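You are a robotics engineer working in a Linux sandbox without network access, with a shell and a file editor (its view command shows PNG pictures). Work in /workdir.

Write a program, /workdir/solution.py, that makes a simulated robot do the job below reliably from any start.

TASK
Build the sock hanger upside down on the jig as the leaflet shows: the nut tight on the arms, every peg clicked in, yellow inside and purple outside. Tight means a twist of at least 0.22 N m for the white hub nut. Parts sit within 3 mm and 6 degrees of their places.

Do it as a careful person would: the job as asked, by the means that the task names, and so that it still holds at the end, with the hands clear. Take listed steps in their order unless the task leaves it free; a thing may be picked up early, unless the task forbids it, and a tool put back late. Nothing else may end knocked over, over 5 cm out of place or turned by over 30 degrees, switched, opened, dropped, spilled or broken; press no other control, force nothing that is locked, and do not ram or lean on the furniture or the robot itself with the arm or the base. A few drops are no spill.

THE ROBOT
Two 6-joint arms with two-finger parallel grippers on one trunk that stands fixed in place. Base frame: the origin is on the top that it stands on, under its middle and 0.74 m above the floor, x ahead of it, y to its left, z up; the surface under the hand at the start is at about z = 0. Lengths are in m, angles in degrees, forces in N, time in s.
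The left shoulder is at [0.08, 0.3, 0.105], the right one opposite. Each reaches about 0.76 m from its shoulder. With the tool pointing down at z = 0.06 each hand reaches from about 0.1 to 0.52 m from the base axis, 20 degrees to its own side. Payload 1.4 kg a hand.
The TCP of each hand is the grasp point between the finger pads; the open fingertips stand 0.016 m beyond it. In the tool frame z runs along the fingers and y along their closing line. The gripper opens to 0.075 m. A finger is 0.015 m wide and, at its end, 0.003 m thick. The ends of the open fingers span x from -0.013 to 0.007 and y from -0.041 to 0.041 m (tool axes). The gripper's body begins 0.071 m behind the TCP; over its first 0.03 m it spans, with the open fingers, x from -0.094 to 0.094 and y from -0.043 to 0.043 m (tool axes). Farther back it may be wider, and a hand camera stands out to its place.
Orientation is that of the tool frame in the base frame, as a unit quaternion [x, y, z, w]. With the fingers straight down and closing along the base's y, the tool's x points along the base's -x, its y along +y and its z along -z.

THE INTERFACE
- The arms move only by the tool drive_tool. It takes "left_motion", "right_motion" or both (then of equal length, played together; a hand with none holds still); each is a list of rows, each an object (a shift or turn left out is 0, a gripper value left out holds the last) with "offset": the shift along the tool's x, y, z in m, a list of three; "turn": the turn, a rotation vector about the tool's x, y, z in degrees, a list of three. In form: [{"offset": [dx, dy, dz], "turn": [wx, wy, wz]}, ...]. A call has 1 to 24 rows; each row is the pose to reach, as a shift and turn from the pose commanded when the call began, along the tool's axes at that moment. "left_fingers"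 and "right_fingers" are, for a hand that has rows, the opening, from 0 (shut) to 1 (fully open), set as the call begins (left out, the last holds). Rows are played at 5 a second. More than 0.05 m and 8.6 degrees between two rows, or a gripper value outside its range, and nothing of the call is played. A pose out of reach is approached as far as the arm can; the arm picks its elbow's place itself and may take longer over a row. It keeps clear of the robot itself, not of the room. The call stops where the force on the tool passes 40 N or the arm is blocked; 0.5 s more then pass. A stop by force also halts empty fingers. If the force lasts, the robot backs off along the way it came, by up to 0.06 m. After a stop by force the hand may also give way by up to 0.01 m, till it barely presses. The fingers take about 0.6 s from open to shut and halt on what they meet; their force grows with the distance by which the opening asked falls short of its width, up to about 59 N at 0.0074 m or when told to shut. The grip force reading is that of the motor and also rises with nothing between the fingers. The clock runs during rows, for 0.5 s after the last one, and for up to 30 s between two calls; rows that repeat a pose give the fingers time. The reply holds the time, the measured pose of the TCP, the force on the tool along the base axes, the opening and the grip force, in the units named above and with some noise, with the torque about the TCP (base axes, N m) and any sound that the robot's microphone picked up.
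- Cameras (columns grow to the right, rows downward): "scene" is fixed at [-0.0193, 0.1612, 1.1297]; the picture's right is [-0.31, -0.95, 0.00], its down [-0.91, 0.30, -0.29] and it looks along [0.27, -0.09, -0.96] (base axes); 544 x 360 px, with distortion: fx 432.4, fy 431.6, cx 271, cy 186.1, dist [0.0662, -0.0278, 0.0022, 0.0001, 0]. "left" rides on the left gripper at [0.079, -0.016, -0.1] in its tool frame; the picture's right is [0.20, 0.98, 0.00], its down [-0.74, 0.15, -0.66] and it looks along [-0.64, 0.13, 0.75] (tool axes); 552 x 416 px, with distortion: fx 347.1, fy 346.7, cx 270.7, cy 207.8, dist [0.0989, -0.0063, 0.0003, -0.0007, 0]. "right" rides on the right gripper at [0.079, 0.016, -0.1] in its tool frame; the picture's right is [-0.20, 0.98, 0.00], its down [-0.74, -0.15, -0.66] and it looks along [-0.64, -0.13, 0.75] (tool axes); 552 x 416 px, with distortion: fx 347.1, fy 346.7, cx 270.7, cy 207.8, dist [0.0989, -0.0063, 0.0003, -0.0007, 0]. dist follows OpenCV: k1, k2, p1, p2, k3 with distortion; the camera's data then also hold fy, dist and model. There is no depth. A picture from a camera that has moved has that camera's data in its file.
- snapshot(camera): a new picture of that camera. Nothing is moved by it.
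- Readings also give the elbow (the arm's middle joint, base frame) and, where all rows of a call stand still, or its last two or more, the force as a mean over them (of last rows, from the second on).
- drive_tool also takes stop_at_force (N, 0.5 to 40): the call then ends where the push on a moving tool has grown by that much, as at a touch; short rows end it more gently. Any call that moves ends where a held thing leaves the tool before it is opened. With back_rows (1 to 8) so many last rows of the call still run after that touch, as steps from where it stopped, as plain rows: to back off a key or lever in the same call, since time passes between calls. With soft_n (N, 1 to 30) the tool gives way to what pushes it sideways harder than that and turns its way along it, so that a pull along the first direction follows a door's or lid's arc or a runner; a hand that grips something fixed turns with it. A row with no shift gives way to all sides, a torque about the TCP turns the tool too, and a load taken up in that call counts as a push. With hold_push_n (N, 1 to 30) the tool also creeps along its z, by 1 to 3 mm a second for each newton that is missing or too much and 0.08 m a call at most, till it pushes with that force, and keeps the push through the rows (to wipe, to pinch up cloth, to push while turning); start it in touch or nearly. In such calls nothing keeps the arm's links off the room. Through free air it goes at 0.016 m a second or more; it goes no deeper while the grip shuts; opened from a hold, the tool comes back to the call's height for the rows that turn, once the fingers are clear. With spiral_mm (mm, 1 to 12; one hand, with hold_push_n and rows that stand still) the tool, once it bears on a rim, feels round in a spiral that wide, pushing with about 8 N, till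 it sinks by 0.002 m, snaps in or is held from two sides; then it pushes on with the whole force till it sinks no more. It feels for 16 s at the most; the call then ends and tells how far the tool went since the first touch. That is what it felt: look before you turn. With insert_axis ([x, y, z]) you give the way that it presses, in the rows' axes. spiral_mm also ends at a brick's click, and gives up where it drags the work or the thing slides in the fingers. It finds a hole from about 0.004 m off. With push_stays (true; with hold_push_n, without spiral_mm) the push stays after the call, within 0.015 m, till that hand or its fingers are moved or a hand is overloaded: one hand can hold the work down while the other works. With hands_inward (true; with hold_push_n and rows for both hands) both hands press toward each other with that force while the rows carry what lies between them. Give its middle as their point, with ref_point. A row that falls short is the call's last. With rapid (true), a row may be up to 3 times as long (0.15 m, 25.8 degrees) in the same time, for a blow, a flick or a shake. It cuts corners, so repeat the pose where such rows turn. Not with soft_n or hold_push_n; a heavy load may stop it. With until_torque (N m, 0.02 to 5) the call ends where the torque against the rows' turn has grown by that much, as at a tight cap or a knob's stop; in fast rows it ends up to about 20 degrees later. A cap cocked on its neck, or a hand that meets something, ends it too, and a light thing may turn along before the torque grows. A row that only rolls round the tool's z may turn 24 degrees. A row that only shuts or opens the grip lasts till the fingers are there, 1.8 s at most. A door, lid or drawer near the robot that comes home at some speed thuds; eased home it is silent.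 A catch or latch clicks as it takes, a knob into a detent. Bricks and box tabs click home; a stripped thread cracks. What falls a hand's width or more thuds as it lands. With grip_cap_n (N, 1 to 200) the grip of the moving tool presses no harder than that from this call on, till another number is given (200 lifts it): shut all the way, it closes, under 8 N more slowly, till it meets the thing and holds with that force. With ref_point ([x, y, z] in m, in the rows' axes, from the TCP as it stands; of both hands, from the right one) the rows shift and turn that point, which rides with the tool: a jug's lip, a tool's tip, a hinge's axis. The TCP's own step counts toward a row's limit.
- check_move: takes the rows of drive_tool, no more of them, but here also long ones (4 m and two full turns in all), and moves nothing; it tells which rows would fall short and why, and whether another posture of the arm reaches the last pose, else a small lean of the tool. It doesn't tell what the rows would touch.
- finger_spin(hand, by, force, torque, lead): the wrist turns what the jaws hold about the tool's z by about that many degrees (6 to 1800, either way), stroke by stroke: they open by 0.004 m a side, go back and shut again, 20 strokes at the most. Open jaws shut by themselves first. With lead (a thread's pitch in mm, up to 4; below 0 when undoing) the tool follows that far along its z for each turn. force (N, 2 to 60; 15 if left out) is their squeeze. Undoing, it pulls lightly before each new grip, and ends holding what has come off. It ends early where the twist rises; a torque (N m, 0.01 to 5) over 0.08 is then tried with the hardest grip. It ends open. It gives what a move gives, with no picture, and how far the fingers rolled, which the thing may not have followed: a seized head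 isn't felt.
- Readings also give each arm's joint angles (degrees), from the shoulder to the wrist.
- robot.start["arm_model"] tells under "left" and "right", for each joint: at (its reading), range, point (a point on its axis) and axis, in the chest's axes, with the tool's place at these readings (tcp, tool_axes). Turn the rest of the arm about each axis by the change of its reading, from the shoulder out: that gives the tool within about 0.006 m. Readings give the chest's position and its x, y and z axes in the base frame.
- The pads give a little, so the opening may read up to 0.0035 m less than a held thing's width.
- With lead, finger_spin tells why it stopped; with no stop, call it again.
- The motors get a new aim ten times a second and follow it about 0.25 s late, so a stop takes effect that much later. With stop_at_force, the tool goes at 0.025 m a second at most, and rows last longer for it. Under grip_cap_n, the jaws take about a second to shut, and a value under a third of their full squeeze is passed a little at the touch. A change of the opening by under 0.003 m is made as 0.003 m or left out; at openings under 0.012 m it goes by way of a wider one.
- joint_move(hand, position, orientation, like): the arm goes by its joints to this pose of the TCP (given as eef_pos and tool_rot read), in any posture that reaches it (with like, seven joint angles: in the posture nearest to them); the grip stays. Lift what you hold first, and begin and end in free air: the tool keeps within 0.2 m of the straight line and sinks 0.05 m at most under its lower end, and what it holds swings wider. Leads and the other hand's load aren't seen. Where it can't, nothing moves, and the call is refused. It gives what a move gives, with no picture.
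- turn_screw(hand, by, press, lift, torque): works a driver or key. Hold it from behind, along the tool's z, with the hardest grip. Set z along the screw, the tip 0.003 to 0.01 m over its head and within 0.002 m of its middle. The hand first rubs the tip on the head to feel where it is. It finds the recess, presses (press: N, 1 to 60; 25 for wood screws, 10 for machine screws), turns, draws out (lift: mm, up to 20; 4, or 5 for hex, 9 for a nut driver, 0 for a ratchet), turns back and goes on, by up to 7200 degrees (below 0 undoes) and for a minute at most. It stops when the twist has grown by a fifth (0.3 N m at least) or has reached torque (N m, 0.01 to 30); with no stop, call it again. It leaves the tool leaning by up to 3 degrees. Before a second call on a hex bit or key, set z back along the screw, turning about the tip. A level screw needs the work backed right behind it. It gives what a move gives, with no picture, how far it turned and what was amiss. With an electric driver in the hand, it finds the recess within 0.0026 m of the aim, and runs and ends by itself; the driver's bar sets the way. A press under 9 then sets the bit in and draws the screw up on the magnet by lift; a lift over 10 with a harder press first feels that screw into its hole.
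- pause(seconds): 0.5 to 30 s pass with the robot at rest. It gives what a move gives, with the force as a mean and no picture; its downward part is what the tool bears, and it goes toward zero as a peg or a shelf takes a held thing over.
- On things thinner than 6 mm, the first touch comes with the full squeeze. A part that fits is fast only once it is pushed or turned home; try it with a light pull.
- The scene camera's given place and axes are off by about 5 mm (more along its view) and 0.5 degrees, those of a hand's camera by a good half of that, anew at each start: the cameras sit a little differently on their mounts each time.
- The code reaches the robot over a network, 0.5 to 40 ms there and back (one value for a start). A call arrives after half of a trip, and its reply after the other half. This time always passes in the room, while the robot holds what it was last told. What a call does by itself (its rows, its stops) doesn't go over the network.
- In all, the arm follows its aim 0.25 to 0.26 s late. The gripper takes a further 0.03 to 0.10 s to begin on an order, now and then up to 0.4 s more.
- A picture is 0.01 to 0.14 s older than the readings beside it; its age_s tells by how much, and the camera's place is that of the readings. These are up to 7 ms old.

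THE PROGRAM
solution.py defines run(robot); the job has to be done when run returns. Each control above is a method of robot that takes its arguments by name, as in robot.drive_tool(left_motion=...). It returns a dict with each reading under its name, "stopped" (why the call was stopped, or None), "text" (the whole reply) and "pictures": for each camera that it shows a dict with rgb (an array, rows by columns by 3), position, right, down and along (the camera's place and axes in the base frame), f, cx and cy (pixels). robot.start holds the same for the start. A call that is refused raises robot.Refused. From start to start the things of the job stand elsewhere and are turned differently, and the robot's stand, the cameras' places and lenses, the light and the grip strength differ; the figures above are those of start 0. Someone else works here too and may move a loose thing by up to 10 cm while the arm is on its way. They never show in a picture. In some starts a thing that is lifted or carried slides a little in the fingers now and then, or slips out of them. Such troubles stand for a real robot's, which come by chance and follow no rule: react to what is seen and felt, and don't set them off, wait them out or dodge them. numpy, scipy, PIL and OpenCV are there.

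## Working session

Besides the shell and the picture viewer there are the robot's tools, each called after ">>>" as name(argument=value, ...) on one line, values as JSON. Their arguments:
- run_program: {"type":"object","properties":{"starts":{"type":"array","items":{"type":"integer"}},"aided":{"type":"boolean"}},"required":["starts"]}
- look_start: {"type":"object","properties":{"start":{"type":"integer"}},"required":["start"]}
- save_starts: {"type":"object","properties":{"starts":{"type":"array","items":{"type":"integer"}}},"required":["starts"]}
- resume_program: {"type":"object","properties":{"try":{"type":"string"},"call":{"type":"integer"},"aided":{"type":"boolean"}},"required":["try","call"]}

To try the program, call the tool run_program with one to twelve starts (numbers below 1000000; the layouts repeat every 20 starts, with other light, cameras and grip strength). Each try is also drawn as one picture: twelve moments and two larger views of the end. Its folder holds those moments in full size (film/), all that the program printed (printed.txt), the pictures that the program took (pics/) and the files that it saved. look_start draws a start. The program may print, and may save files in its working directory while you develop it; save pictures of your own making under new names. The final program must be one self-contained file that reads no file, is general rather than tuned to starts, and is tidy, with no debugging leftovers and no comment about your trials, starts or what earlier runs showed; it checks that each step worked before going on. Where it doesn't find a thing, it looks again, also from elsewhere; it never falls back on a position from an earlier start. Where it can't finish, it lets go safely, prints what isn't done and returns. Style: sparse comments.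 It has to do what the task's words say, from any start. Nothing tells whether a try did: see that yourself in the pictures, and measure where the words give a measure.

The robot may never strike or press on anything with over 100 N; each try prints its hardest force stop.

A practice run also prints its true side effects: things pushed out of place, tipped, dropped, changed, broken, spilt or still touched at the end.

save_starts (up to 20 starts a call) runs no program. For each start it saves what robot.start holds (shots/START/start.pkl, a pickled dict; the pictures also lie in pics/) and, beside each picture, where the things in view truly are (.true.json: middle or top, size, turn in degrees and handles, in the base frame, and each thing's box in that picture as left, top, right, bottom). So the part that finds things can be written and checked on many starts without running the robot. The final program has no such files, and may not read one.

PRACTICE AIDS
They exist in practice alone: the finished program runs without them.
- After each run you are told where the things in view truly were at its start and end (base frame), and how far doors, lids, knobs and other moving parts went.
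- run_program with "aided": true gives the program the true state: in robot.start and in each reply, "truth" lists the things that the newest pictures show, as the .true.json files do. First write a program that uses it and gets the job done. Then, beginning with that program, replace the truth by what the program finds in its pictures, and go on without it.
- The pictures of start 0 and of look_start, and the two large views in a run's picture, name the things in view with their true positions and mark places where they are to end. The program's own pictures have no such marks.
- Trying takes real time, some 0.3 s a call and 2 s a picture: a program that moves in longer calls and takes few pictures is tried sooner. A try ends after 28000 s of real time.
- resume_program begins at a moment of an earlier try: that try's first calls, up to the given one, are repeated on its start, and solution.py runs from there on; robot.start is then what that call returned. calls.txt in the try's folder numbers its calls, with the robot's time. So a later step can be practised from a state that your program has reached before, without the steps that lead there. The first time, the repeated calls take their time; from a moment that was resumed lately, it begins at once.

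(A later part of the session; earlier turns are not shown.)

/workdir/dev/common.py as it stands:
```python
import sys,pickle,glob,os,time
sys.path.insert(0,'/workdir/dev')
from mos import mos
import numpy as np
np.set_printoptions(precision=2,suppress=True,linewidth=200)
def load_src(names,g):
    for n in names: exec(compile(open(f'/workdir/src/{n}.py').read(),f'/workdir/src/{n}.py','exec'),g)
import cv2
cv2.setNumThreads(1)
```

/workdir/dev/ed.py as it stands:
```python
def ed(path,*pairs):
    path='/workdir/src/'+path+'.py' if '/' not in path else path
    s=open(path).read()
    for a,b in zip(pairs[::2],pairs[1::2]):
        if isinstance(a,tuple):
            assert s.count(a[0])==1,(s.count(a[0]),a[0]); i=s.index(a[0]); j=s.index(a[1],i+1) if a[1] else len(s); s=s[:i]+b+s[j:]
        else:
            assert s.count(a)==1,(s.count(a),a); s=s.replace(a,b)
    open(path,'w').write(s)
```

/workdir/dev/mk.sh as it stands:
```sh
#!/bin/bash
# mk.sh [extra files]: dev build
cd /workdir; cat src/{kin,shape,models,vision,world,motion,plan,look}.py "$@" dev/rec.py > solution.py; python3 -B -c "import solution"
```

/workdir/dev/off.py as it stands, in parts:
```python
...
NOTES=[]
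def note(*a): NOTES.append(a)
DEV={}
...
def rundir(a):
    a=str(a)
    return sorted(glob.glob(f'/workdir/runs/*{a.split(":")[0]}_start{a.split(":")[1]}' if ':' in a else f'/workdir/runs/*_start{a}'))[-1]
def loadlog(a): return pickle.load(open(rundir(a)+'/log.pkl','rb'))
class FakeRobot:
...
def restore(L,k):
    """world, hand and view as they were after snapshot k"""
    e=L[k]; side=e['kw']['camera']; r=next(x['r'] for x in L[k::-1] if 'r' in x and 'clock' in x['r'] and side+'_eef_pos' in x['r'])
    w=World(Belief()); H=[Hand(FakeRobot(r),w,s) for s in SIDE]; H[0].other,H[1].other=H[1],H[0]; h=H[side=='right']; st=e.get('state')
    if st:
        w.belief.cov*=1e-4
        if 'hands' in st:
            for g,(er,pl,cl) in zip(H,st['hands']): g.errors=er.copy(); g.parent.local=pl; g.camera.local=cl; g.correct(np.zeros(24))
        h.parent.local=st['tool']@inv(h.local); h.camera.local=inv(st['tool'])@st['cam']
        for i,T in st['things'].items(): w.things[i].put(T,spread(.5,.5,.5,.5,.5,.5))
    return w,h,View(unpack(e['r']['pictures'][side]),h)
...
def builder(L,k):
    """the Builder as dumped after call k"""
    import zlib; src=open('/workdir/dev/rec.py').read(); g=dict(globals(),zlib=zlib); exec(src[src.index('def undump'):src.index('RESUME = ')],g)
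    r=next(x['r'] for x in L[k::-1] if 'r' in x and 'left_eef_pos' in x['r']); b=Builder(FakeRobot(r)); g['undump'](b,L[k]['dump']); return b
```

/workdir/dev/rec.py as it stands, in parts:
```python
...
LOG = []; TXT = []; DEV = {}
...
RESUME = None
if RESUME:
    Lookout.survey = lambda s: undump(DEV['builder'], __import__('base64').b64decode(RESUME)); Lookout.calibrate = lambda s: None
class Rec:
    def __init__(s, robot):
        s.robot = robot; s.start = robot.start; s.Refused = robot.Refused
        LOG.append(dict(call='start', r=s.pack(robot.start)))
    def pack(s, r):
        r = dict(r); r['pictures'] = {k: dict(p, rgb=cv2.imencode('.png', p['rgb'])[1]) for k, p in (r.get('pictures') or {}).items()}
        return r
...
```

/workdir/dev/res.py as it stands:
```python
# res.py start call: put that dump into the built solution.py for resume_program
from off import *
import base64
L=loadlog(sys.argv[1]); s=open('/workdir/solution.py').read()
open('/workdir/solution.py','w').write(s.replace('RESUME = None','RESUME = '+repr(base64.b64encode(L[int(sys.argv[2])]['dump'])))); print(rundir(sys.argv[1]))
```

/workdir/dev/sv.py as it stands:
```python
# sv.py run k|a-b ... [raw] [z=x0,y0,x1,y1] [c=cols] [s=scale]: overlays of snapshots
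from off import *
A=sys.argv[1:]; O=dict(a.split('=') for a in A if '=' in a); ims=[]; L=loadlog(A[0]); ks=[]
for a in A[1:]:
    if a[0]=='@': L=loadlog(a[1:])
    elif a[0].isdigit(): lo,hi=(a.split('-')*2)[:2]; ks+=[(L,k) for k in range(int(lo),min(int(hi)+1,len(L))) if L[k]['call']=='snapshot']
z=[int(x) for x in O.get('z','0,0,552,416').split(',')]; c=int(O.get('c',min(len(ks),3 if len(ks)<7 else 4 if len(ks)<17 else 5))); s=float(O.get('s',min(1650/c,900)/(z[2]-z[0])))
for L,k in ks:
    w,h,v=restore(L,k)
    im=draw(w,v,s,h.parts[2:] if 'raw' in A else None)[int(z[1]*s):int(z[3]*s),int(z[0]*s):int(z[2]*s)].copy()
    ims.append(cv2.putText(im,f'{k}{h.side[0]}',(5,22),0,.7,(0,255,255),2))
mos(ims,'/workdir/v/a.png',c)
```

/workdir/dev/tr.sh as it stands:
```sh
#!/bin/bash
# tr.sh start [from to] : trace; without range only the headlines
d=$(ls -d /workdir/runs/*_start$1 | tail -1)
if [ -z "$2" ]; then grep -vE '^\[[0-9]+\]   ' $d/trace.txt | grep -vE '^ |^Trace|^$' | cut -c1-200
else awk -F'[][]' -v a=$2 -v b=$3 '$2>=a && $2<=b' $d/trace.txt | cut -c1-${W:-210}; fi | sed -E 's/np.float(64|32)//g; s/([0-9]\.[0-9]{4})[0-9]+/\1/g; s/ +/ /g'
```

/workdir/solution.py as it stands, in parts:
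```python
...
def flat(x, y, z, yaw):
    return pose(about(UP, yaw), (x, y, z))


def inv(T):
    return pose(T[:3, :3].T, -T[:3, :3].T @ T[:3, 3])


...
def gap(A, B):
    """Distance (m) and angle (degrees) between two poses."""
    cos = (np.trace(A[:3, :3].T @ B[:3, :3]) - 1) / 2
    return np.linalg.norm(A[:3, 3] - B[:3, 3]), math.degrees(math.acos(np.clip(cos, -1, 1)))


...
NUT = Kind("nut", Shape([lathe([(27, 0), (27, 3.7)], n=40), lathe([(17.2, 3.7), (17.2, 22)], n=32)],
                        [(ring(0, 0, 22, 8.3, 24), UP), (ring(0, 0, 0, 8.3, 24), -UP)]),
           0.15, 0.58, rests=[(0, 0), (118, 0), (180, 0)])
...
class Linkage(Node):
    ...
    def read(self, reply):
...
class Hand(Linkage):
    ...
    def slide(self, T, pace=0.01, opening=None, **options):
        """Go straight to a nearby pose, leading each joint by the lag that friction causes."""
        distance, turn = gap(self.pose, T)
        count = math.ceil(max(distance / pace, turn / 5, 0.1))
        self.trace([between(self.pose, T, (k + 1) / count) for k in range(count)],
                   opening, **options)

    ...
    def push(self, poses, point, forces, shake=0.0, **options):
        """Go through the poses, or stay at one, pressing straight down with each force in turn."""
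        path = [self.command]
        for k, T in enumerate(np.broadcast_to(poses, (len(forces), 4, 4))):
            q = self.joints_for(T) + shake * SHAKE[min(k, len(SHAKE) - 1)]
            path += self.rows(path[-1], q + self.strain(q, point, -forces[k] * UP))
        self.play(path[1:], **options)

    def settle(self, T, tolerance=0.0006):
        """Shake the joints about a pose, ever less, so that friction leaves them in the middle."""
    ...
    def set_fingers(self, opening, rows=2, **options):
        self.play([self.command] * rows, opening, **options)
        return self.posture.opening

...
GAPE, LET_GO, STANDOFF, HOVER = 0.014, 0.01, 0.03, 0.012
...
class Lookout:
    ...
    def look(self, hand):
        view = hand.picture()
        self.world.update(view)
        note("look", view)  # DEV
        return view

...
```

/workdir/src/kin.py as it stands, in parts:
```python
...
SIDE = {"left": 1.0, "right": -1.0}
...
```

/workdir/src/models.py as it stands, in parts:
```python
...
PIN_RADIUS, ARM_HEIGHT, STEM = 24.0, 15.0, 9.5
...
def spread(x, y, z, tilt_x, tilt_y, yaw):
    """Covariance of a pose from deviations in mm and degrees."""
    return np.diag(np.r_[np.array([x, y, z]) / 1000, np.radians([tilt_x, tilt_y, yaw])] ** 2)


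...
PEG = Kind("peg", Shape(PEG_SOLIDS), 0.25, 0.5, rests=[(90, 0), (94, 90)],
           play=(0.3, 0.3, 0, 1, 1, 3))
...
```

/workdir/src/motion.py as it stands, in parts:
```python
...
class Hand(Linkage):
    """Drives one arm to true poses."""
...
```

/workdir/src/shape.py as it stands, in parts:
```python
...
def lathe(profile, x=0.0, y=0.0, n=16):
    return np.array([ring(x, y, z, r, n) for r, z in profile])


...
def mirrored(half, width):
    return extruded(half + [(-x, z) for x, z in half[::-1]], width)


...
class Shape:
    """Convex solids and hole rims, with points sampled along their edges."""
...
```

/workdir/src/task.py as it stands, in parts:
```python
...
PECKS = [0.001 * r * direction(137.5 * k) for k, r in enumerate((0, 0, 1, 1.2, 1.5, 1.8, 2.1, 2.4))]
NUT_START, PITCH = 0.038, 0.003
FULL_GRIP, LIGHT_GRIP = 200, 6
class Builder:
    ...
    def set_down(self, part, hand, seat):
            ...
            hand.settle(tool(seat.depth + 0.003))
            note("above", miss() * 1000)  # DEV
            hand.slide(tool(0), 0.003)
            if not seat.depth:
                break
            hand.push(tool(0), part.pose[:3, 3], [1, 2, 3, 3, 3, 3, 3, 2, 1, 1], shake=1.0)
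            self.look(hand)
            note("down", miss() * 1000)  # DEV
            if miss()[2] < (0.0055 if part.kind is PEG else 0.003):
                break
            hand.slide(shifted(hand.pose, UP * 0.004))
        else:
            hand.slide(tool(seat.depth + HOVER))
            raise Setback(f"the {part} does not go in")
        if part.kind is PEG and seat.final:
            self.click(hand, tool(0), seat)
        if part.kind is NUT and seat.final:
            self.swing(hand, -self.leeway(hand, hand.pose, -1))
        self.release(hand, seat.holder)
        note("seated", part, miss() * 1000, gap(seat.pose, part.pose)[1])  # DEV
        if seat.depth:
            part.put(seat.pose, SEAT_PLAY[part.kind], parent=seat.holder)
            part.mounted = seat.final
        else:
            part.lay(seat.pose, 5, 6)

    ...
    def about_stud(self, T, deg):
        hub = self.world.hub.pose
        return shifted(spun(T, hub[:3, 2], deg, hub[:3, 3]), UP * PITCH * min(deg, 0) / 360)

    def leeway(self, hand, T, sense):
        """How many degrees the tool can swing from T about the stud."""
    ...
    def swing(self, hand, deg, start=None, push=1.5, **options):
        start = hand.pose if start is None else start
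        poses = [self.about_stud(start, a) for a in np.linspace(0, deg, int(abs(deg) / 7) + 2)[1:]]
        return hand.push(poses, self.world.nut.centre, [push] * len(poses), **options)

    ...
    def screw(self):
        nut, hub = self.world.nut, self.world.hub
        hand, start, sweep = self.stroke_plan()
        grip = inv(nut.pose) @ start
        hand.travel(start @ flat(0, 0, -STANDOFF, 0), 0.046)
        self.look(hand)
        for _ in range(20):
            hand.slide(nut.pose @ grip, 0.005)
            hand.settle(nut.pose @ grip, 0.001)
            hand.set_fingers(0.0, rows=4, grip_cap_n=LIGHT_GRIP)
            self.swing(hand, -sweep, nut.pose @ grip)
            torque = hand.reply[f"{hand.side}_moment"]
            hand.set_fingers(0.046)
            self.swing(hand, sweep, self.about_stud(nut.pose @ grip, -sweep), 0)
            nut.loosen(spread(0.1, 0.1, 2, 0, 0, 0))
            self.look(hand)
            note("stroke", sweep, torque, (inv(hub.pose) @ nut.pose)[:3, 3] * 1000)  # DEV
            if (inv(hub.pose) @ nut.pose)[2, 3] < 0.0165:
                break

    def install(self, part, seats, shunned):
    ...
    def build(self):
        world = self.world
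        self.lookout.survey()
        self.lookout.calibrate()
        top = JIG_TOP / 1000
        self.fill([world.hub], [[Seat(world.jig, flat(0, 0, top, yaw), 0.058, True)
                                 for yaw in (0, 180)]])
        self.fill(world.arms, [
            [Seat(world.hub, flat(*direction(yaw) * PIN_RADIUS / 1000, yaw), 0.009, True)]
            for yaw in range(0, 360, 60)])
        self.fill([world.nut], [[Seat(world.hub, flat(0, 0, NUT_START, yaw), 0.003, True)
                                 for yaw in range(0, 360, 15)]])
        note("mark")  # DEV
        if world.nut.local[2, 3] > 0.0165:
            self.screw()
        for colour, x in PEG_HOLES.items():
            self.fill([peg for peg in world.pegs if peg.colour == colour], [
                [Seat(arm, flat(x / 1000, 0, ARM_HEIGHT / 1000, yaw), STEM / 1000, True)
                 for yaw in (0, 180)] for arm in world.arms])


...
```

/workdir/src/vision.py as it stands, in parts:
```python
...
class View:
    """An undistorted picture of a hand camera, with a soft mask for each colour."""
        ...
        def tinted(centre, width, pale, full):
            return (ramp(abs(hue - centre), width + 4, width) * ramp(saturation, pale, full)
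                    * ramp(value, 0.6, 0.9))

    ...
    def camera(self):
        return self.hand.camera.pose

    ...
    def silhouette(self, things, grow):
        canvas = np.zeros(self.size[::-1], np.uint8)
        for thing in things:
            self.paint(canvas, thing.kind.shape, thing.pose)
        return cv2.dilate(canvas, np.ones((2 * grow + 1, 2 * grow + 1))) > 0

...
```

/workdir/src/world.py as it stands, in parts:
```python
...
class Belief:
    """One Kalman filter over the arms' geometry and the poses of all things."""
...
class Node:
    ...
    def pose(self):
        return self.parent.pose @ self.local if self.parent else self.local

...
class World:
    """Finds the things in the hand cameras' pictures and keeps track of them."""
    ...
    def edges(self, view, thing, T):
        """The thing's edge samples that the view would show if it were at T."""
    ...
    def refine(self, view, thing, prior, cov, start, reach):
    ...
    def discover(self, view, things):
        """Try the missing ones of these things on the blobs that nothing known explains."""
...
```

View /workdir/v/a.png

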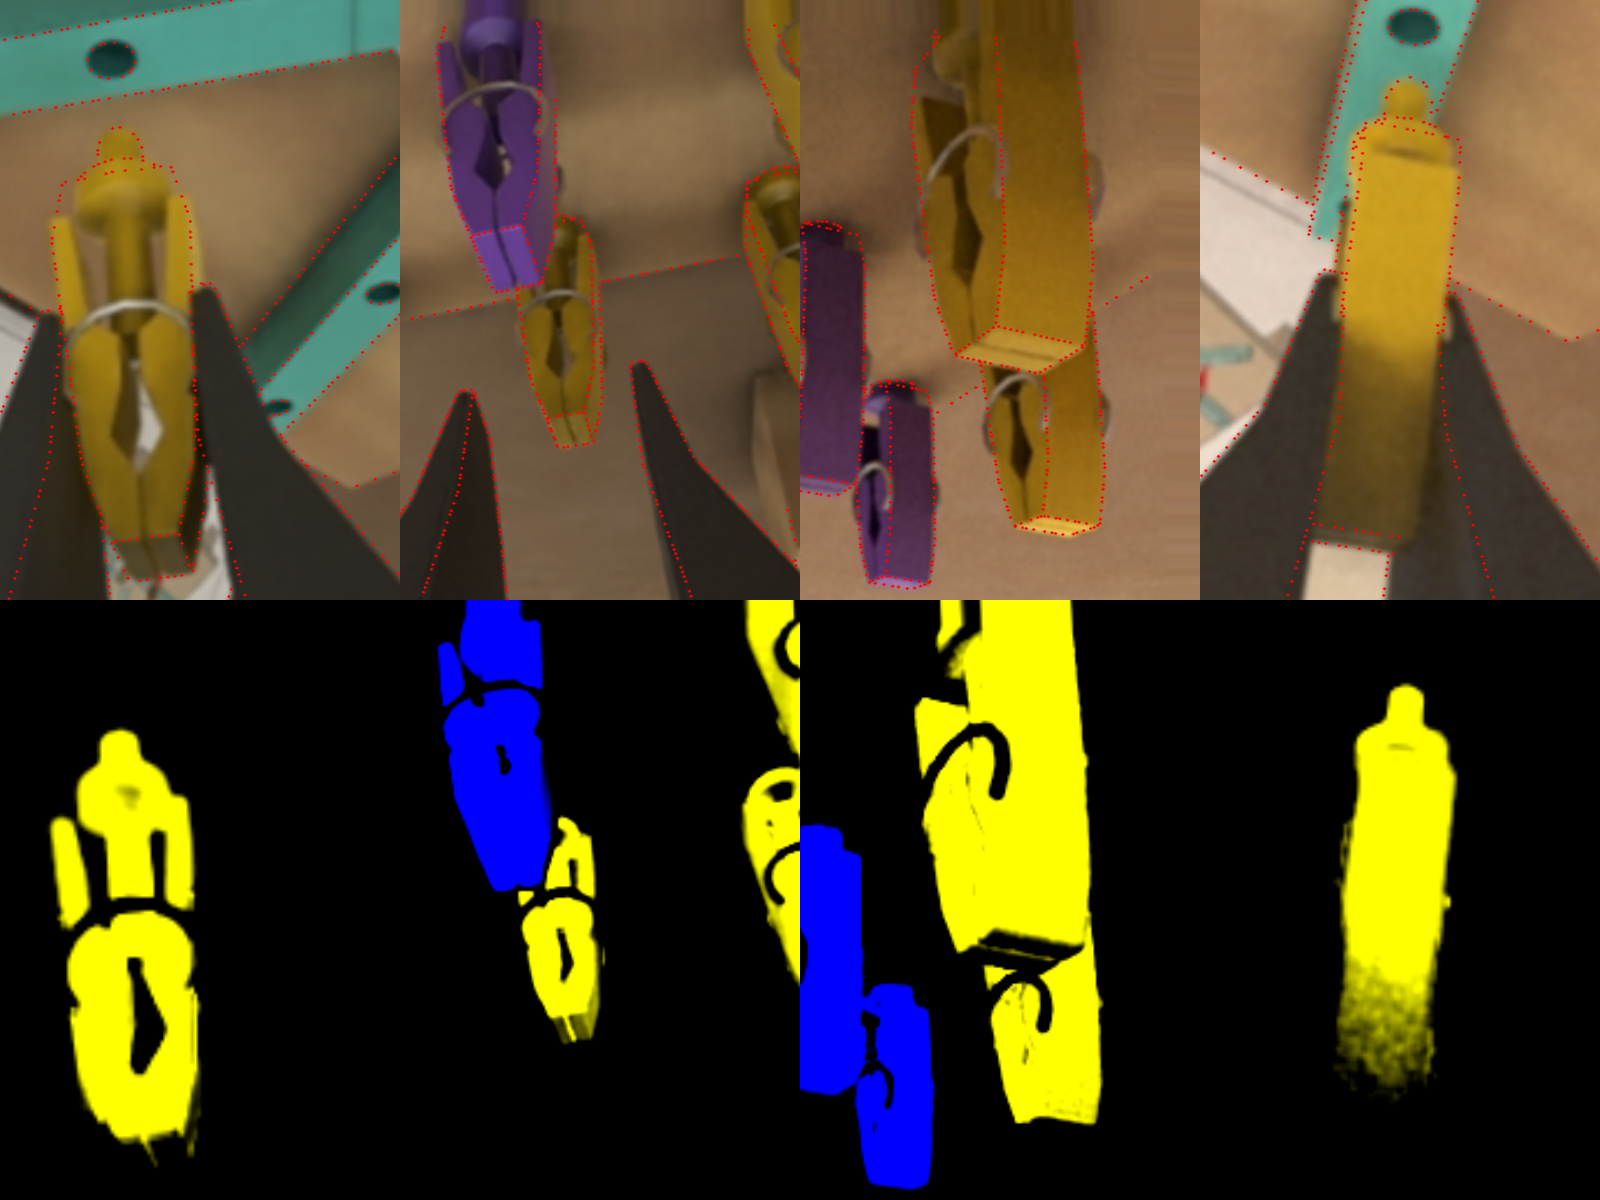

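```bash
cd /workdir/dev; cat > g3.py <<'E'
from off import *
out=[]
for st in range(20):
    r=pickle.load(open(f'/workdir/shots/{st}/start.pkl','rb'))
    w=World(Belief()); H=[Hand(FakeRobot(r),w,s) for s in SIDE]; H[0].other,H[1].other=H[1],H[0]
    for h in H:
        v=View(r['pictures'][h.side],h); grey=np.median(v.image[v.silhouette(h.parts,5)],axis=0); hsv=cv2.cvtColor(v.image/grey,cv2.COLOR_RGB2HSV)
        near=cv2.dilate(np.uint8(v.colours['yellow']>.9),np.ones((25,25)))>0
        m=(hsv[...,2]>.7)&~near&~v.gripper
        out.append(np.histogram2d(hsv[m][:,0],hsv[m][:,1],[np.arange(30,66,3),np.arange(.3,.81,.05)])[0])
print(np.arange(.3,.81,.05)); 
for hh,row in zip(np.arange(30,66,3),np.max(out,0)): print(hh,row.astype(int))
E
python3 g3.py; cat > g4.py <<'E'
from off import *
import off
V=[]
for a,ks in (('017:2',(373,375,377,383,385,387,451,453)),('017:3',(388,390,396,398,400))):
    L=loadlog(a)
    for k in ks:
        while L[k]['call']!='snapshot': k+=1
        w,h,v=restore(L,k)
        for p in w.pegs:
            if np.linalg.norm(p.centre-v.camera[:3,3])<.17 and w.edges(v,p,p.pose).share>.5: V.append([w,v,p,3 if np.linalg.norm(p.centre-h.pose[:3,3])<.025 else 1])
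print(len(V),sum(x[3]>1 for x in V))
P=dict(fr=6.4,fh=2.5,z0=10,x0=8.6,z1=42,x1=6.3,z2=52,x2=3.6,w=11.8,r0=1.8,sl=-9.5,r1=2.8,s1=-8,r2=2.6,pr=2.8)
def shape(P):
    g=type('o',(),P)
    return Shape([lathe([(g.fr,0),(g.fr,g.fh)]),mirrored([(g.x0,g.z0),(g.x1,g.z1),(g.x2,g.z2)],g.w),lathe([(g.r0,g.sl),(g.r1,g.s1),(min(g.r2,g.r1),g.z0)],n=12)])
def score(P,move=False):
    PEG.shape=shape(P); s=[]
    for w,v,p,wt in V:
        f,_=w.refine(v,p,p.pose,spread(.5,.5,.3,1,1,2),p.pose,3); s.append(f.score if f else 0)
    if move: print(np.round(s,2))
    return np.average(s,weights=[x[3] for x in V])
best=score(P,1); print(best)
for d in (.6,.3,.2):
    for k in P:
        for sg in (1,-1):
            while 1:
                Q=dict(P); Q[k]+=sg*d*(3 if k in('z1','z0') else 1); s=score(Q)
                if s>best+.001: P,best=Q,s
                else: break
    print(round(best,3),{k:round(v,1) for k,v in P.items()})
score(P,1)
E
time python3 g4.py
```

```text
[0.3  0.35 0.4  0.45 0.5  0.55 0.6  0.65 0.7  0.75 0.8 ]
30 [70556 29588  9737  6304  2620    58    16     3     0     0]
33 [35991 21986 22637  4050   892    42    14     9     1     0]
36 [32657 33439 10581  2092    58     9     1     1     0     0]
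39 [47189  5028    21    12     3     1     0     0     0     0]
42 [4351   74   10   15   10   12    0    0    0    0]
45 [ 3  4  3  7 11  2  0  0  0  0]
48 [2 2 4 0 0 0 0 0 0 0]
51 [1 2 0 1 0 0 0 0 0 0]
54 [1 1 0 0 0 0 0 0 0 0]
57 [2 0 0 0 0 0 0 0 0 0]
60 [1 0 0 0 0 0 0 0 0 0]
35 7
[0.51 0.68 0.76 0.59 0.51 0.68 0.76 0.59 0.55 0.56 0.68 0.73 0.57 0.67 0.53 0.66 0.67 0.82 0.65 0.71 0.56 0.55 0.55 0.54 0.54 0.68 0.54 0.33 0.56 0.64 0.56 0.63 0.72 0.37 0.33]
0.5683834887209956
0.611 {'fr': 6.4, 'fh': 4.3, 'z0': 8.2, 'x0': 8.6, 'z1': 42, 'x1': 6.3, 'z2': 52.6, 'x2': 3.6, 'w': 11.8, 'r0': 1.8, 'sl': -9.5, 'r1': 2.8, 's1': -8, 'r2': 2.6, 'pr': 2.8}
0.617 {'fr': 6.1, 'fh': 4.3, 'z0': 8.2, 'x0': 8.6, 'z1': 42.9, 'x1': 6.3, 'z2': 52.6, 'x2': 3.6, 'w': 11.8, 'r0': 1.8, 'sl': -9.5, 'r1': 2.8, 's1': -8, 'r2': 2.6, 'pr': 2.8}
0.617 {'fr': 6.1, 'fh': 4.3, 'z0': 8.2, 'x0': 8.6, 'z1': 42.9, 'x1': 6.3, 'z2': 52.6, 'x2': 3.6, 'w': 11.8, 'r0': 1.8, 'sl': -9.5, 'r1': 2.8, 's1': -8, 'r2': 2.6, 'pr': 2.8}
[0.54 0.74 0.77 0.62 0.54 0.74 0.77 0.62 0.56 0.59 0.71 0.73 0.64 0.74 0.58 0.67 0.72 0.81 0.67 0.78 0.64 0.63 0.62 0.62 0.6  0.66 0.59 0.35 0.59 0.65 0.57 0.68 0.73 0.45 0.42]
real	0m15.273s
user	0m15.370s
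sys	0m0.255s
```

```bash
cd /workdir/dev; python3 - <<'E'
from ed import ed
ed('vision','''"yellow": tinted(51, 13, 0.55, 0.72),''','''"yellow": np.maximum(tinted(51, 13, 0.55, 0.7), tinted(52, 8, 0.36, 0.46)),''')
ed('models',('PEG_SOLIDS =','FINGER_RINGS'),'''PEG_SOLIDS = [lathe([(6.2, 0), (6.2, 4)]), mirrored([(8.6, 8.2), (6.3, 42.5), (3.6, 52.3)], 11.8),
              lathe([(1.8, -STEM), (2.8, -8), (2.6, 8.2)], n=12)]
''')
E
python3 g4.py; python3 sv.py 5 110 102 c=2; W=250 ./tr.sh 5 100 110 | grep look; python3 - <<'E'
from off import *
L=loadlog('5')
for k in (110,):
    w,h,v=restore(L,k); NOTES.clear(); w.discover(v,w.arms); print([(n[0],n[3].score,n[4]) if n[0]=='fit' else n[0] for n in NOTES])
E
```

```text
35 7
[0.73 0.75 0.82 0.59 0.73 0.75 0.82 0.59 0.62 0.69 0.74 0.78 0.57 0.67 0.54 0.73 0.73 0.87 0.65 0.71 0.62 0.63 0.59 0.59 0.64 0.68 0.6  0.49 0.56 0.64 0.66 0.63 0.72 0.47 0.48]
0.6306417800676848
0.687 {'fr': 6.4, 'fh': 4.3, 'z0': 8.2, 'x0': 8.6, 'z1': 42, 'x1': 6.3, 'z2': 52.6, 'x2': 3.6, 'w': 11.8, 'r0': 1.8, 'sl': -9.5, 'r1': 2.8, 's1': -8, 'r2': 2.6, 'pr': 2.8}
0.698 {'fr': 6.1, 'fh': 4.3, 'z0': 8.2, 'x0': 8.9, 'z1': 42.9, 'x1': 6.3, 'z2': 52.6, 'x2': 3.6, 'w': 11.8, 'r0': 1.8, 'sl': -9.2, 'r1': 2.8, 's1': -8, 'r2': 2.6, 'pr': 2.8}
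0.698 {'fr': 6.1, 'fh': 4.3, 'z0': 8.2, 'x0': 8.9, 'z1': 42.9, 'x1': 6.3, 'z2': 52.6, 'x2': 3.6, 'w': 11.8, 'r0': 1.8, 'sl': -9.2, 'r1': 2.8, 's1': -8, 'r2': 2.6, 'pr': 2.8}
[0.79 0.84 0.83 0.62 0.79 0.84 0.83 0.62 0.66 0.78 0.82 0.8  0.65 0.74 0.64 0.79 0.82 0.87 0.68 0.78 0.72 0.73 0.67 0.68 0.72 0.67 0.68 0.48 0.58 0.65 0.67 0.68 0.74 0.57 0.57]
[102] look arm 87 s32 r4 x3|arm 83 s56 r3 x5 +0pegs
[104] look arm 94 s31 r6 x7|arm 77 s56 r3 x8 +0pegs
[106] look arm 81 s42 r4 x7|arm 92 s79 r3 x1|arm 96 s33 r3 x1 +0pegs
[108] look arm 97 s100 r4 x1 +0pegs
[110] look jig 88 s35 r4 x1|hub 58 s74 r4 x3 +0pegs
[]
```

View /workdir/v/a.png

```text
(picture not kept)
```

```bash
cd /workdir/dev; python3 - <<'E'
from off import *
L=loadlog('5')
w,h,v=restore(L,110); ex=w._explain
def f(view,g,area):
    print(round(area),[(round(x[0]/area,2),round(x[2],2),round(x[3],2)) for x in sorted(g,key=lambda x:-x[0])[:4]]); return ex(view,g,area)
w._explain=f; w.discover(v,w.arms); print([a.known for a in w.arms])
E
```

```text
4210 [(np.float64(0.86), np.float32(0.67), np.float32(0.92)), (np.float64(0.86), np.float32(0.67), np.float32(0.92)), (np.float64(0.85), np.float32(0.69), np.float32(0.91)), (np.float64(0.84), np.float32(0.66), np.float32(0.92))]
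475 [(np.float64(0.76), np.float32(0.05), np.float32(0.88)), (np.float64(0.76), np.float32(0.06), np.float32(0.88)), (np.float64(0.76), np.float32(0.06), np.float32(0.88)), (np.float64(0.76), np.float32(0.06), np.float32(0.88))]
352 [(np.float64(0.64), np.float32(0.04), np.float32(0.83)), (np.float64(0.64), np.float32(0.04), np.float32(0.83)), (np.float64(0.64), np.float32(0.04), np.float32(0.84)), (np.float64(0.64), np.float32(0.04), np.float32(0.84))]
289 []
286 [(np.float64(0.8), np.float32(0.05), np.float32(0.91)), (np.float64(0.8), np.float32(0.05), np.float32(0.91)), (np.float64(0.8), np.float32(0.05), np.float32(0.91)), (np.float64(0.8), np.float32(0.05), np.float32(0.91))]
221 []
141 []
119 []
113 []
103 []
115 [(np.float64(0.58), np.float32(0.06), np.float32(0.81)), (np.float64(0.58), np.float32(0.06), np.float32(0.81)), (np.float64(0.58), np.float32(0.05), np.float32(0.81)), (np.float64(0.58), np.float32(0.05), np.float32(0.81))]
98 []
[False, True, True, True, True, True]
```

```bash
cd /workdir/dev; python3 - <<'E'
from ed import ed
ed('/workdir/dev/rec.py',"__import__('base64').b64decode(RESUME))","__import__('base64').b64decode(RESUME[min(RESUME, key=lambda c: abs(c - LOG[0]['r']['clock']))]))",
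"s.robot = robot; s.start = robot.start;","s.robot = robot; s.start = robot.pause(seconds=.5) if RESUME else robot.start;",
"r=s.pack(robot.start)))","r=s.pack(s.start)))")
open('/workdir/dev/res.py','w').write('''# res.py start call [start call ...]: put those dumps into the built solution.py for resume_program
from off import *
import base64
s=open('/workdir/solution.py').read(); D={}
for a,k in zip(sys.argv[1::2],map(int,sys.argv[2::2])):
    L=loadlog(a); D[next(x['r']['clock'] for x in L[k::-1] if 'clock' in x.get('r',{}))]=base64.b64encode(L[k]['dump']); print(rundir(a))
open('/workdir/solution.py','w').write(s.replace('RESUME = None','RESUME = '+repr(D)))
''')
ed('task','NUT_START, PITCH = 0.038, 0.003','NUT_START, PITCH = 0.027, 0.002',
'(0.0055 if part.kind','(0.0079 if part.kind',
'''        if part.kind is NUT and seat.final:
            self.swing(hand, -self.leeway(hand, hand.pose, -1))
''','','NUT_START, yaw), 0.003, True)','NUT_START, yaw), 0.014, True)',
'if world.nut.local[2, 3] > 0.0165:','if world.nut.local[2, 3] > 0.0158:',
'''            if (inv(hub.pose) @ nut.pose)[2, 3] < 0.0165:
                break
''','''            if _ == 3:
                break
        hand.slide(nut.pose @ grip, 0.005)
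        hand.settle(nut.pose @ grip, 0.001)
        hand.set_fingers(0.0, rows=4, grip_cap_n=FULL_GRIP)
        start = nut.pose @ grip
        for deg in range(1, 40):
            hand.push(self.about_stud(start, -deg), nut.centre, [1, 1])
            torque = hand.reply[f"{hand.side}_moment"]
            note("tighten", deg, gap(start, hand.pose)[1], torque)  # DEV
            if torque[2] > (0.5 if hub.pose[1, 3] < 0.1 else 1.6):
                break
        hand.push(self.about_stud(start, -gap(start, hand.pose)[1]), nut.centre, [1, 1])
        hand.set_fingers(0.046)
        hand.slide(hand.pose @ flat(0, 0, -STANDOFF, 0))
        self.look(hand)
''')
E
./mk.sh src/task.py; python3 res.py 017:2 371 017:3 386
```

```text
/workdir/runs/017_start2
/workdir/runs/017_start3
```

>>> resume_program(try="017_start2", call=371, aided=true)

```text
start 2: the program ran to its end; ended at 752 s after 23 calls; force stops 0; side effects: dryer nut is still touched; picture: runs/018_start2/film.png
truly, at the start (base frame, m): hanger hub middle [0.495, -0.245, 0.056], turned -90.0 degrees; hanger arm middle [0.245, 0.248, 0.008], turned 80.0 degrees; hanger arm middle [0.215, 0.014, 0.008], turned -140.0 degrees; hanger arm middle [0.438, 0.224, 0.008], turned 135.0 degrees; hanger arm middle [0.353, 0.213, 0.008], turned 80.0 degrees; hanger arm middle [0.443, 0.415, 0.008], turned 16.0 degrees; hanger arm middle [0.573, 0.316, 0.008], turned -111.0 degrees; white hub nut middle [0.459, -0.44, 0.011], turned 70.0 degrees; yellow hanger peg middle [0.277, -0.24, 0.037], turned -90.0 degrees; yellow hanger peg middle [0.325, -0.29, 0.037], turned -90.0 degrees; yellow hanger peg middle [0.277, -0.34, 0.037], turned -90.0 degrees; yellow hanger peg middle [0.325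, -0.39, 0.037], turned -90.0 degrees; yellow hanger peg middle [0.373, -0.29, 0.037], turned -90.0 degrees; yellow hanger peg middle [0.373, -0.34, 0.037], turned -90.0 degrees; purple hanger peg middle [0.277, -0.29, 0.037], turned -90.0 degrees; purple hanger peg middle [0.277, -0.39, 0.037], turned -90.0 degrees
truly, at the end (base frame, m): hanger hub middle [0.39, 0.0, 0.062], turned -91.0 degrees; hanger arm middle [0.456, 0.038, 0.078], turned 31.0 degrees; hanger arm middle [0.389, -0.078, 0.078], turned -90.0 degrees; hanger arm middle [0.324, 0.038, 0.078], turned 151.0 degrees; hanger arm middle [0.39, 0.077, 0.078], turned 91.0 degrees; hanger arm middle [0.457, -0.039, 0.078], turned -29.0 degrees; hanger arm middle [0.323, -0.038, 0.078], turned -150.0 degrees; white hub nut middle [0.39, 0.0, 0.096], turned 134.0 degrees; yellow hanger peg middle [0.277, -0.24, 0.037], turned -90.0 degrees; yellow hanger peg middle [0.325, -0.29, 0.037], turned -90.0 degrees; yellow hanger peg middle [0.277, -0.34, 0.037], turned -90.0 degrees; yellow hanger peg middle [0.325, -0.39, 0.037], turned -90.0 degrees; yellow hanger peg middle [0.373, -0.29, 0.037], turned -90.0 degrees; yellow hanger peg middle [0.373, -0.34, 0.037], turned -90.0 degrees; purple hanger peg middle [0.277, -0.29, 0.037], turned -90.0 degrees; purple hanger peg middle [0.277, -0.39, 0.037], turned -90.0 degrees
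EXC Setback('stopped in row 16 (left hand): the held thing left the tool; the commanded pose is now the measured one') ['swing', 'push', 'play']
cpu 1
```

>>> resume_program(try="017_start3", call=386, aided=true)

```text
start 3: the program ran to its end; ended at 1366 s after 408 calls; force stops 0; side effects: none; picture: runs/019_start3/film.png
truly, at the start (base frame, m): hanger hub middle [0.495, -0.095, 0.056], turned -90.0 degrees; hanger arm middle [0.602, 0.422, 0.008], turned 100.0 degrees; hanger arm middle [0.372, 0.479, 0.008], turned 73.0 degrees; hanger arm middle [0.28, 0.554, 0.008], turned -77.0 degrees; hanger arm middle [0.516, 0.435, 0.008], turned -131.0 degrees; hanger arm middle [0.211, 0.313, 0.008], turned 118.0 degrees; hanger arm middle [0.47, 0.337, 0.008], turned -163.0 degrees; white hub nut middle [0.142, -0.176, 0.011], turned -77.0 degrees; yellow hanger peg middle [0.277, -0.09, 0.037], turned -90.0 degrees; yellow hanger peg middle [0.325, -0.14, 0.037], turned -90.0 degrees; yellow hanger peg middle [0.277, -0.19, 0.037], turned -90.0 degrees; yellow hanger peg middle [0.325, -0.24, 0.037], turned -90.0 degrees; yellow hanger peg middle [0.373, -0.19, 0.037], turned -90.0 degrees; purple hanger peg middle [0.277, -0.14, 0.037], turned -90.0 degrees; purple hanger peg middle [0.277, -0.24, 0.037], turned -90.0 degrees; purple hanger peg middle [0.325, -0.19, 0.037], turned -90.0 degrees
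truly, at the end (base frame, m): hanger hub middle [0.391, 0.151, 0.062], turned -90.0 degrees; hanger arm middle [0.457, 0.111, 0.078], turned -31.0 degrees; hanger arm middle [0.457, 0.189, 0.078], turned 29.0 degrees; hanger arm middle [0.391, 0.228, 0.078], turned 90.0 degrees; hanger arm middle [0.325, 0.19, 0.078], turned 149.0 degrees; hanger arm middle [0.389, 0.074, 0.078], turned -91.0 degrees; hanger arm middle [0.325, 0.112, 0.078], turned -150.0 degrees; white hub nut middle [0.391, 0.151, 0.097], turned 112.0 degrees; yellow hanger peg middle [0.391, 0.231, 0.106], turned -91.0 degrees; yellow hanger peg middle [0.322, 0.191, 0.106], turned -31.0 degrees; yellow hanger peg middle [0.46, 0.19, 0.106], turned 28.0 degrees; yellow hanger peg middle [0.389, 0.07, 0.106], turned -89.0 degrees; yellow hanger peg middle [0.46, 0.11, 0.106], turned -32.0 degrees; yellow hanger peg middle [0.322, 0.111, 0.106], turned -149.0 degrees; purple hanger peg middle [0.5, 0.212, 0.106], turned 30.0 degrees; purple hanger peg middle [0.282, 0.088, 0.106], turned -149.0 degrees
cpu 30
```

```bash
cd /workdir/dev; W=200 ./tr.sh 2 0 23 | grep -E 'stroke|^\[(7|8|14|15|21|22|23)\]'; ./tr.sh 3 | grep -E 'PICK|SETB|down|slip|seated' | cut -c1-140; W=220 ./tr.sh 3 20 36 | grep -vE 'look'; grep -i -E 'click|sound' ../runs/019_start3/trace.txt | sed -E 's/.*( F .*) M .* w (.*)/\1 \2/'
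```

```text
[7] l 713.9 tcp [386.44 -2.41 112.17] lag [ 0. -0.28 -0.07] F [0.38, -0.21, 0.36] M [0.03, 0.07, -0.02] w 0.0337 5 
[8] l 718.9 tcp [393.04 3.77 110.54] lag [-0.4 1.74 -4.39] F [1.1, -3.2, 0.6] M [0.03, -0.06, 0.1] w 0.0336 3.9 
[11] stroke 150 [0.03, -0.06, 0.1] [-0.15 0.22 15.78]
[14] l 730.9 tcp [386.38 -2.41 111.07] lag [ 0. -0.45 0.24] F [-0.28, 0.43, -0.21] M [-0.02, 0.01, -0.04] w 0.0342 8.1 
[15] l 735.9 tcp [393.31 5.46 109.72] lag [-0.71 -0.03 -4.29] F [-7.7, 5.2, 0.1] M [0.01, -0.09, 0.16] w 0.034 7.5 
[18] stroke 150 [0.01, -0.09, 0.16] [-0.07 0.24 15.08]
[21] l 747.9 tcp [386.66 -2.19 110.71] lag [-0.16 -0.31 -0.12] F [0.76, -1.13, 0.8] M [0.02, 0.02, -0.01] w 0.0337 3.7 
[22] l 751.9 tcp [387.79 5.03 106.9 ] lag [ 4.8 0.66 -3.67] F [0.2, -0.4, 0.5] M [-0.02, 0.01, 0.01] w 0.0323 5.8 stopped in row 16 (left hand): the held thing left the tool; the commanded pose
[22] Traceback (most recent call last):
[0] PICK yellow peg [ 0.27 -0.19 0.04] left cost 2.987 w 0.0118 at [ 0. 0. 36.] lean 30 30 to [0.46 0.18 0.08] tilt 0 0 True cpu 1
[21] down [0.41 0.16 5.68]
[29] down [ 0.3 -0.36 0.64]
[32] seated yellow peg [ 0.04 -0.22 0.44] 0.5206
[32] PICK yellow peg [ 0.32 -0.24 0.04] right cost 3.719 w 0.0145 at [ 0. 0. 34.] lean 30 31 to [0.39 0.07 0.08] tilt 0 1 True cpu 3
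[53] down [-0.67 1.14 5.75]
[61] down [-0.58 1.02 0.34]
[64] seated yellow peg [-0.17 0.47 -0.14] 4.252
[64] PICK yellow peg [ 0.37 -0.14 0.04] left cost 2.513 w 0.0118 at [ 0. 0. 36.] lean 30 30 to [0.46 0.1 0.08] tilt 0 1 True cpu 5
[88] down [ 0.03 -0.17 5.57]
[96] down [-0.02 -0.26 0.52]
[99] seated yellow peg [ 0.28 0.22 -0.02] 1.26
[99] PICK yellow peg [ 0.37 -0.19 0.04] right cost 3.234 w 0.0118 at [ 0. 0. 36.] lean 30 30 to [0.32 0.11 0.08] tilt 0 1 True cpu 8
[119] down [0.65 1.61 9.75]
[126] down [ 1.01 -0.22 7. ]
[134] down [-0.13 -0.1 0.59]
[137] seated yellow peg [ 0.14 -0.65 0.22] 3.878
[137] PICK yellow peg [ 0.28 -0.09 0.04] left cost 2.144 w 0.0145 at [ 0. 0. 34.] lean 10 11 to [0.39 0.23 0.08] tilt 0 1 True cpu 11
[161] down [-0.5 -0.42 5.73]
[169] down [-0.25 -0.43 -0.68]
[172] seated yellow peg [-0.22 -0.35 -0.36] 1.53
[172] PICK yellow peg [ 0.32 -0.14 0.04] left cost 1.673 w 0.0118 at [ 0. 0. 36.] lean 20 20 to [0.32 0.19 0.08] tilt 0 1 True cpu 14
[194] down [0.27 0.66 5.06]
[202] down [0.24 0.58 0.08]
[205] seated yellow peg [ 0.46 0.53 -0.41] 0.3999
[205] PICK purple peg [ 0.28 -0.14 0.04] left cost 2.359 w 0.0118 at [ 0. 0. 36.] lean 20 20 to [0.5 0.21 0.09] tilt 0 0 True cpu 16
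[227] down [0.25 0.25 5.33]
[235] down [ 0.33 -0.29 -0.34]
[238] seated purple peg [-0.26 0.18 -0.64] 3.525
[238] PICK purple peg [ 0.37 -0.24 0.04] right cost 2.905 w 0.0145 at [ 0. 0. 34.] lean 20 21 to [0.39 0.02 0.08] tilt 0 1 True cpu 18
[260] down [0.59 0.75 9.55]
[270] down [-0.55 -0.35 6.89]
[278] down [-0.51 -0.23 0.19]
[281] seated purple peg [ 0.05 -0.59 -0.38] 3.113
[281] PICK purple peg [ 0.32 -0.19 0.04] left cost 2.475 w 0.0118 at [ 0. 0. 36.] lean 30 30 to [0.5 0.08 0.08] tilt 0 1 True cpu 20
[294] slip 0.3001 0.5561 ((0.0046), 2.3511)
[305] down [ 1.67 -0.94 6.41]
[313] down [ 1.33 -1.61 6.73]
[316] seated purple peg [ 1.28 -1.62 6.71] 1.253
[316] PICK purple peg [ 0.32 -0.09 0.04] left cost 1.565 w 0.0118 at [ 0. 0. 36.] lean 20 20 to [0.29 0.21 0.08] tilt 0 1 True cpu 22
[334] down [-0.1 0.2 6.02]
[342] down [ 0.17 -0.04 0.49]
[345] seated purple peg [ 0.98 0.71 -0.25] 3.224
[345] PICK purple peg [ 0.37 -0.09 0.04] left cost 2.426 w 0.0145 at [ 0. 0. 34.] lean 20 21 to [0.4 0.27 0.08] tilt 0 1 True cpu 24
[355] slip 0.4454 0.5518 ((0.0027), 1.5316)
[363] down [-0.15 0.19 5.91]
[371] down [-0.23 0.21 0.02]
[374] seated purple peg [-0.24 0.15 0.45] 0.7514
[374] PICK purple peg [ 0.27 -0.24 0.04] right cost 2.263 w 0.0118 at [ 0. 0. 36.] lean 20 20 to [0.28 0.09 0.09] tilt 0 1 True cpu 28
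[396] down [ 0.09 -0.5 6.72]
[404] down [-0.09 -0.36 0.21]
[407] seated purple peg [ 0.3 -0.87 -0.08] 5.152
[20] l 773.9 tcp [459.13 182.24 130.18] lag [-2.47 -0.61 -9.2 ] F [-0.3, -0.2, 3.7] M [-0.01, 0.04, 0.0] w 0.0112 52.8 
[21] down [0.41 0.16 5.68]
[22] l 775 tcp [458.59 181.75 129.13] lag [-13.46 1.02 -25.86] F [-0.7, 0.4, 7.6] M [0.02, 0.0, 0.01] w 0.0112 52.2 
[22] press 6 [-0.31 -0.42 4.59]
[23] l 775.9 tcp [458.36 181.23 127.07] lag [-23.35 2.32 -36.97] F [-0.6, 0.3, 12.0] M [0.05, 0.01, 0.0] w 0.0112 53.4 
[23] press 10 [-0.76 -0.99 2.49]
[24] l 776.9 tcp [457.04 180.54 122.51] lag [-35.01 4.79 -47.8 ] F [-2.3, 0.9, 12.8] M [-0.03, -0.17, -0.05] w 0.0112 53.1 {'heard': 'snap'}
[24] press 15 [-2.59 -1.53 -2.1 ]
[25] l 777.8 tcp [455.63 181.7 119.92] lag [-47.62 4.39 -59.2 ] F [0.6, 0.3, 21.2] M [-0.03, -0.2, 0.02] w 0.0112 53 
[25] press 20 [-4.46 -0.24 -4.73]
[26] l 778.7 tcp [455.12 181.92 117.3 ] lag [-61.5 5.64 -69.24] F [1.7, -0.4, 24.7] M [0.03, -0.28, 0.0] w 0.0112 52.5 
[26] press 25 [-5.28 0.03 -7.37]
[27] l 779.7 tcp [454.47 181.24 114.47] lag [-75.6 8.38 -77.69] F [-0.1, 0.9, 27.4] M [0.05, -0.4, -0.03] w 0.0112 52.9 
[27] press 30 [ -6.21 -0.7 -10.23]
[28] l 781.6 tcp [459.53 181.29 125.14] lag [-2.6 0.75 -4.24] F [5.1, -2.6, 3.7] M [0.01, 0.06, -0.03] w 0.0112 52.8 
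[29] down [ 0.3 -0.36 0.64]
[30] l 782.9 tcp [458.26 182.07 123.22] lag [-1.2 0.55 -2.34] F [-1.53, 1.03, -0.22] M [0.01, -0.04, 0.02] w 0.0211 0 
[31] l 784.6 tcp [446.05 174.84 147.02] lag [-0.38 -0.42 4.64] F [0.4, 0.8, -0.8] M [-0.03, 0.01, -0.03] w 0.0211 0 
[32] seated yellow peg [ 0.04 -0.22 0.44] 0.5206
[32] PICK yellow peg [ 0.32 -0.24 0.04] right cost 3.719 w 0.0145 at [ 0. 0. 34.] lean 30 31 to [0.39 0.07 0.08] tilt 0 1 True cpu 3
[33] l 789.3 tcp [229.63 495.5 205.58] lag [-1. -1.61 0.35] F [1.4, 0.5, 2.2] M [-0.02, 0.02, 0.03] w 0.0211 0 
[34] r 792.4 tcp [ 300.99 -241.75 81.96] lag [ 0.23 -0.8 -2.3 ] F [1.4, 0.2, 1.5] M [0.02, 0.08, 0.03] w 0.0281 0.1 
[36] r 795.3 tcp [ 307.26 -241.9 68.99] lag [ 0.01 -0.69 0.17] F [0.5, -1.0, 0.8] M [-0.01, 0.04, 0.0] w 0.0281 0 settle [-0.06 -0.74 0.23]
```

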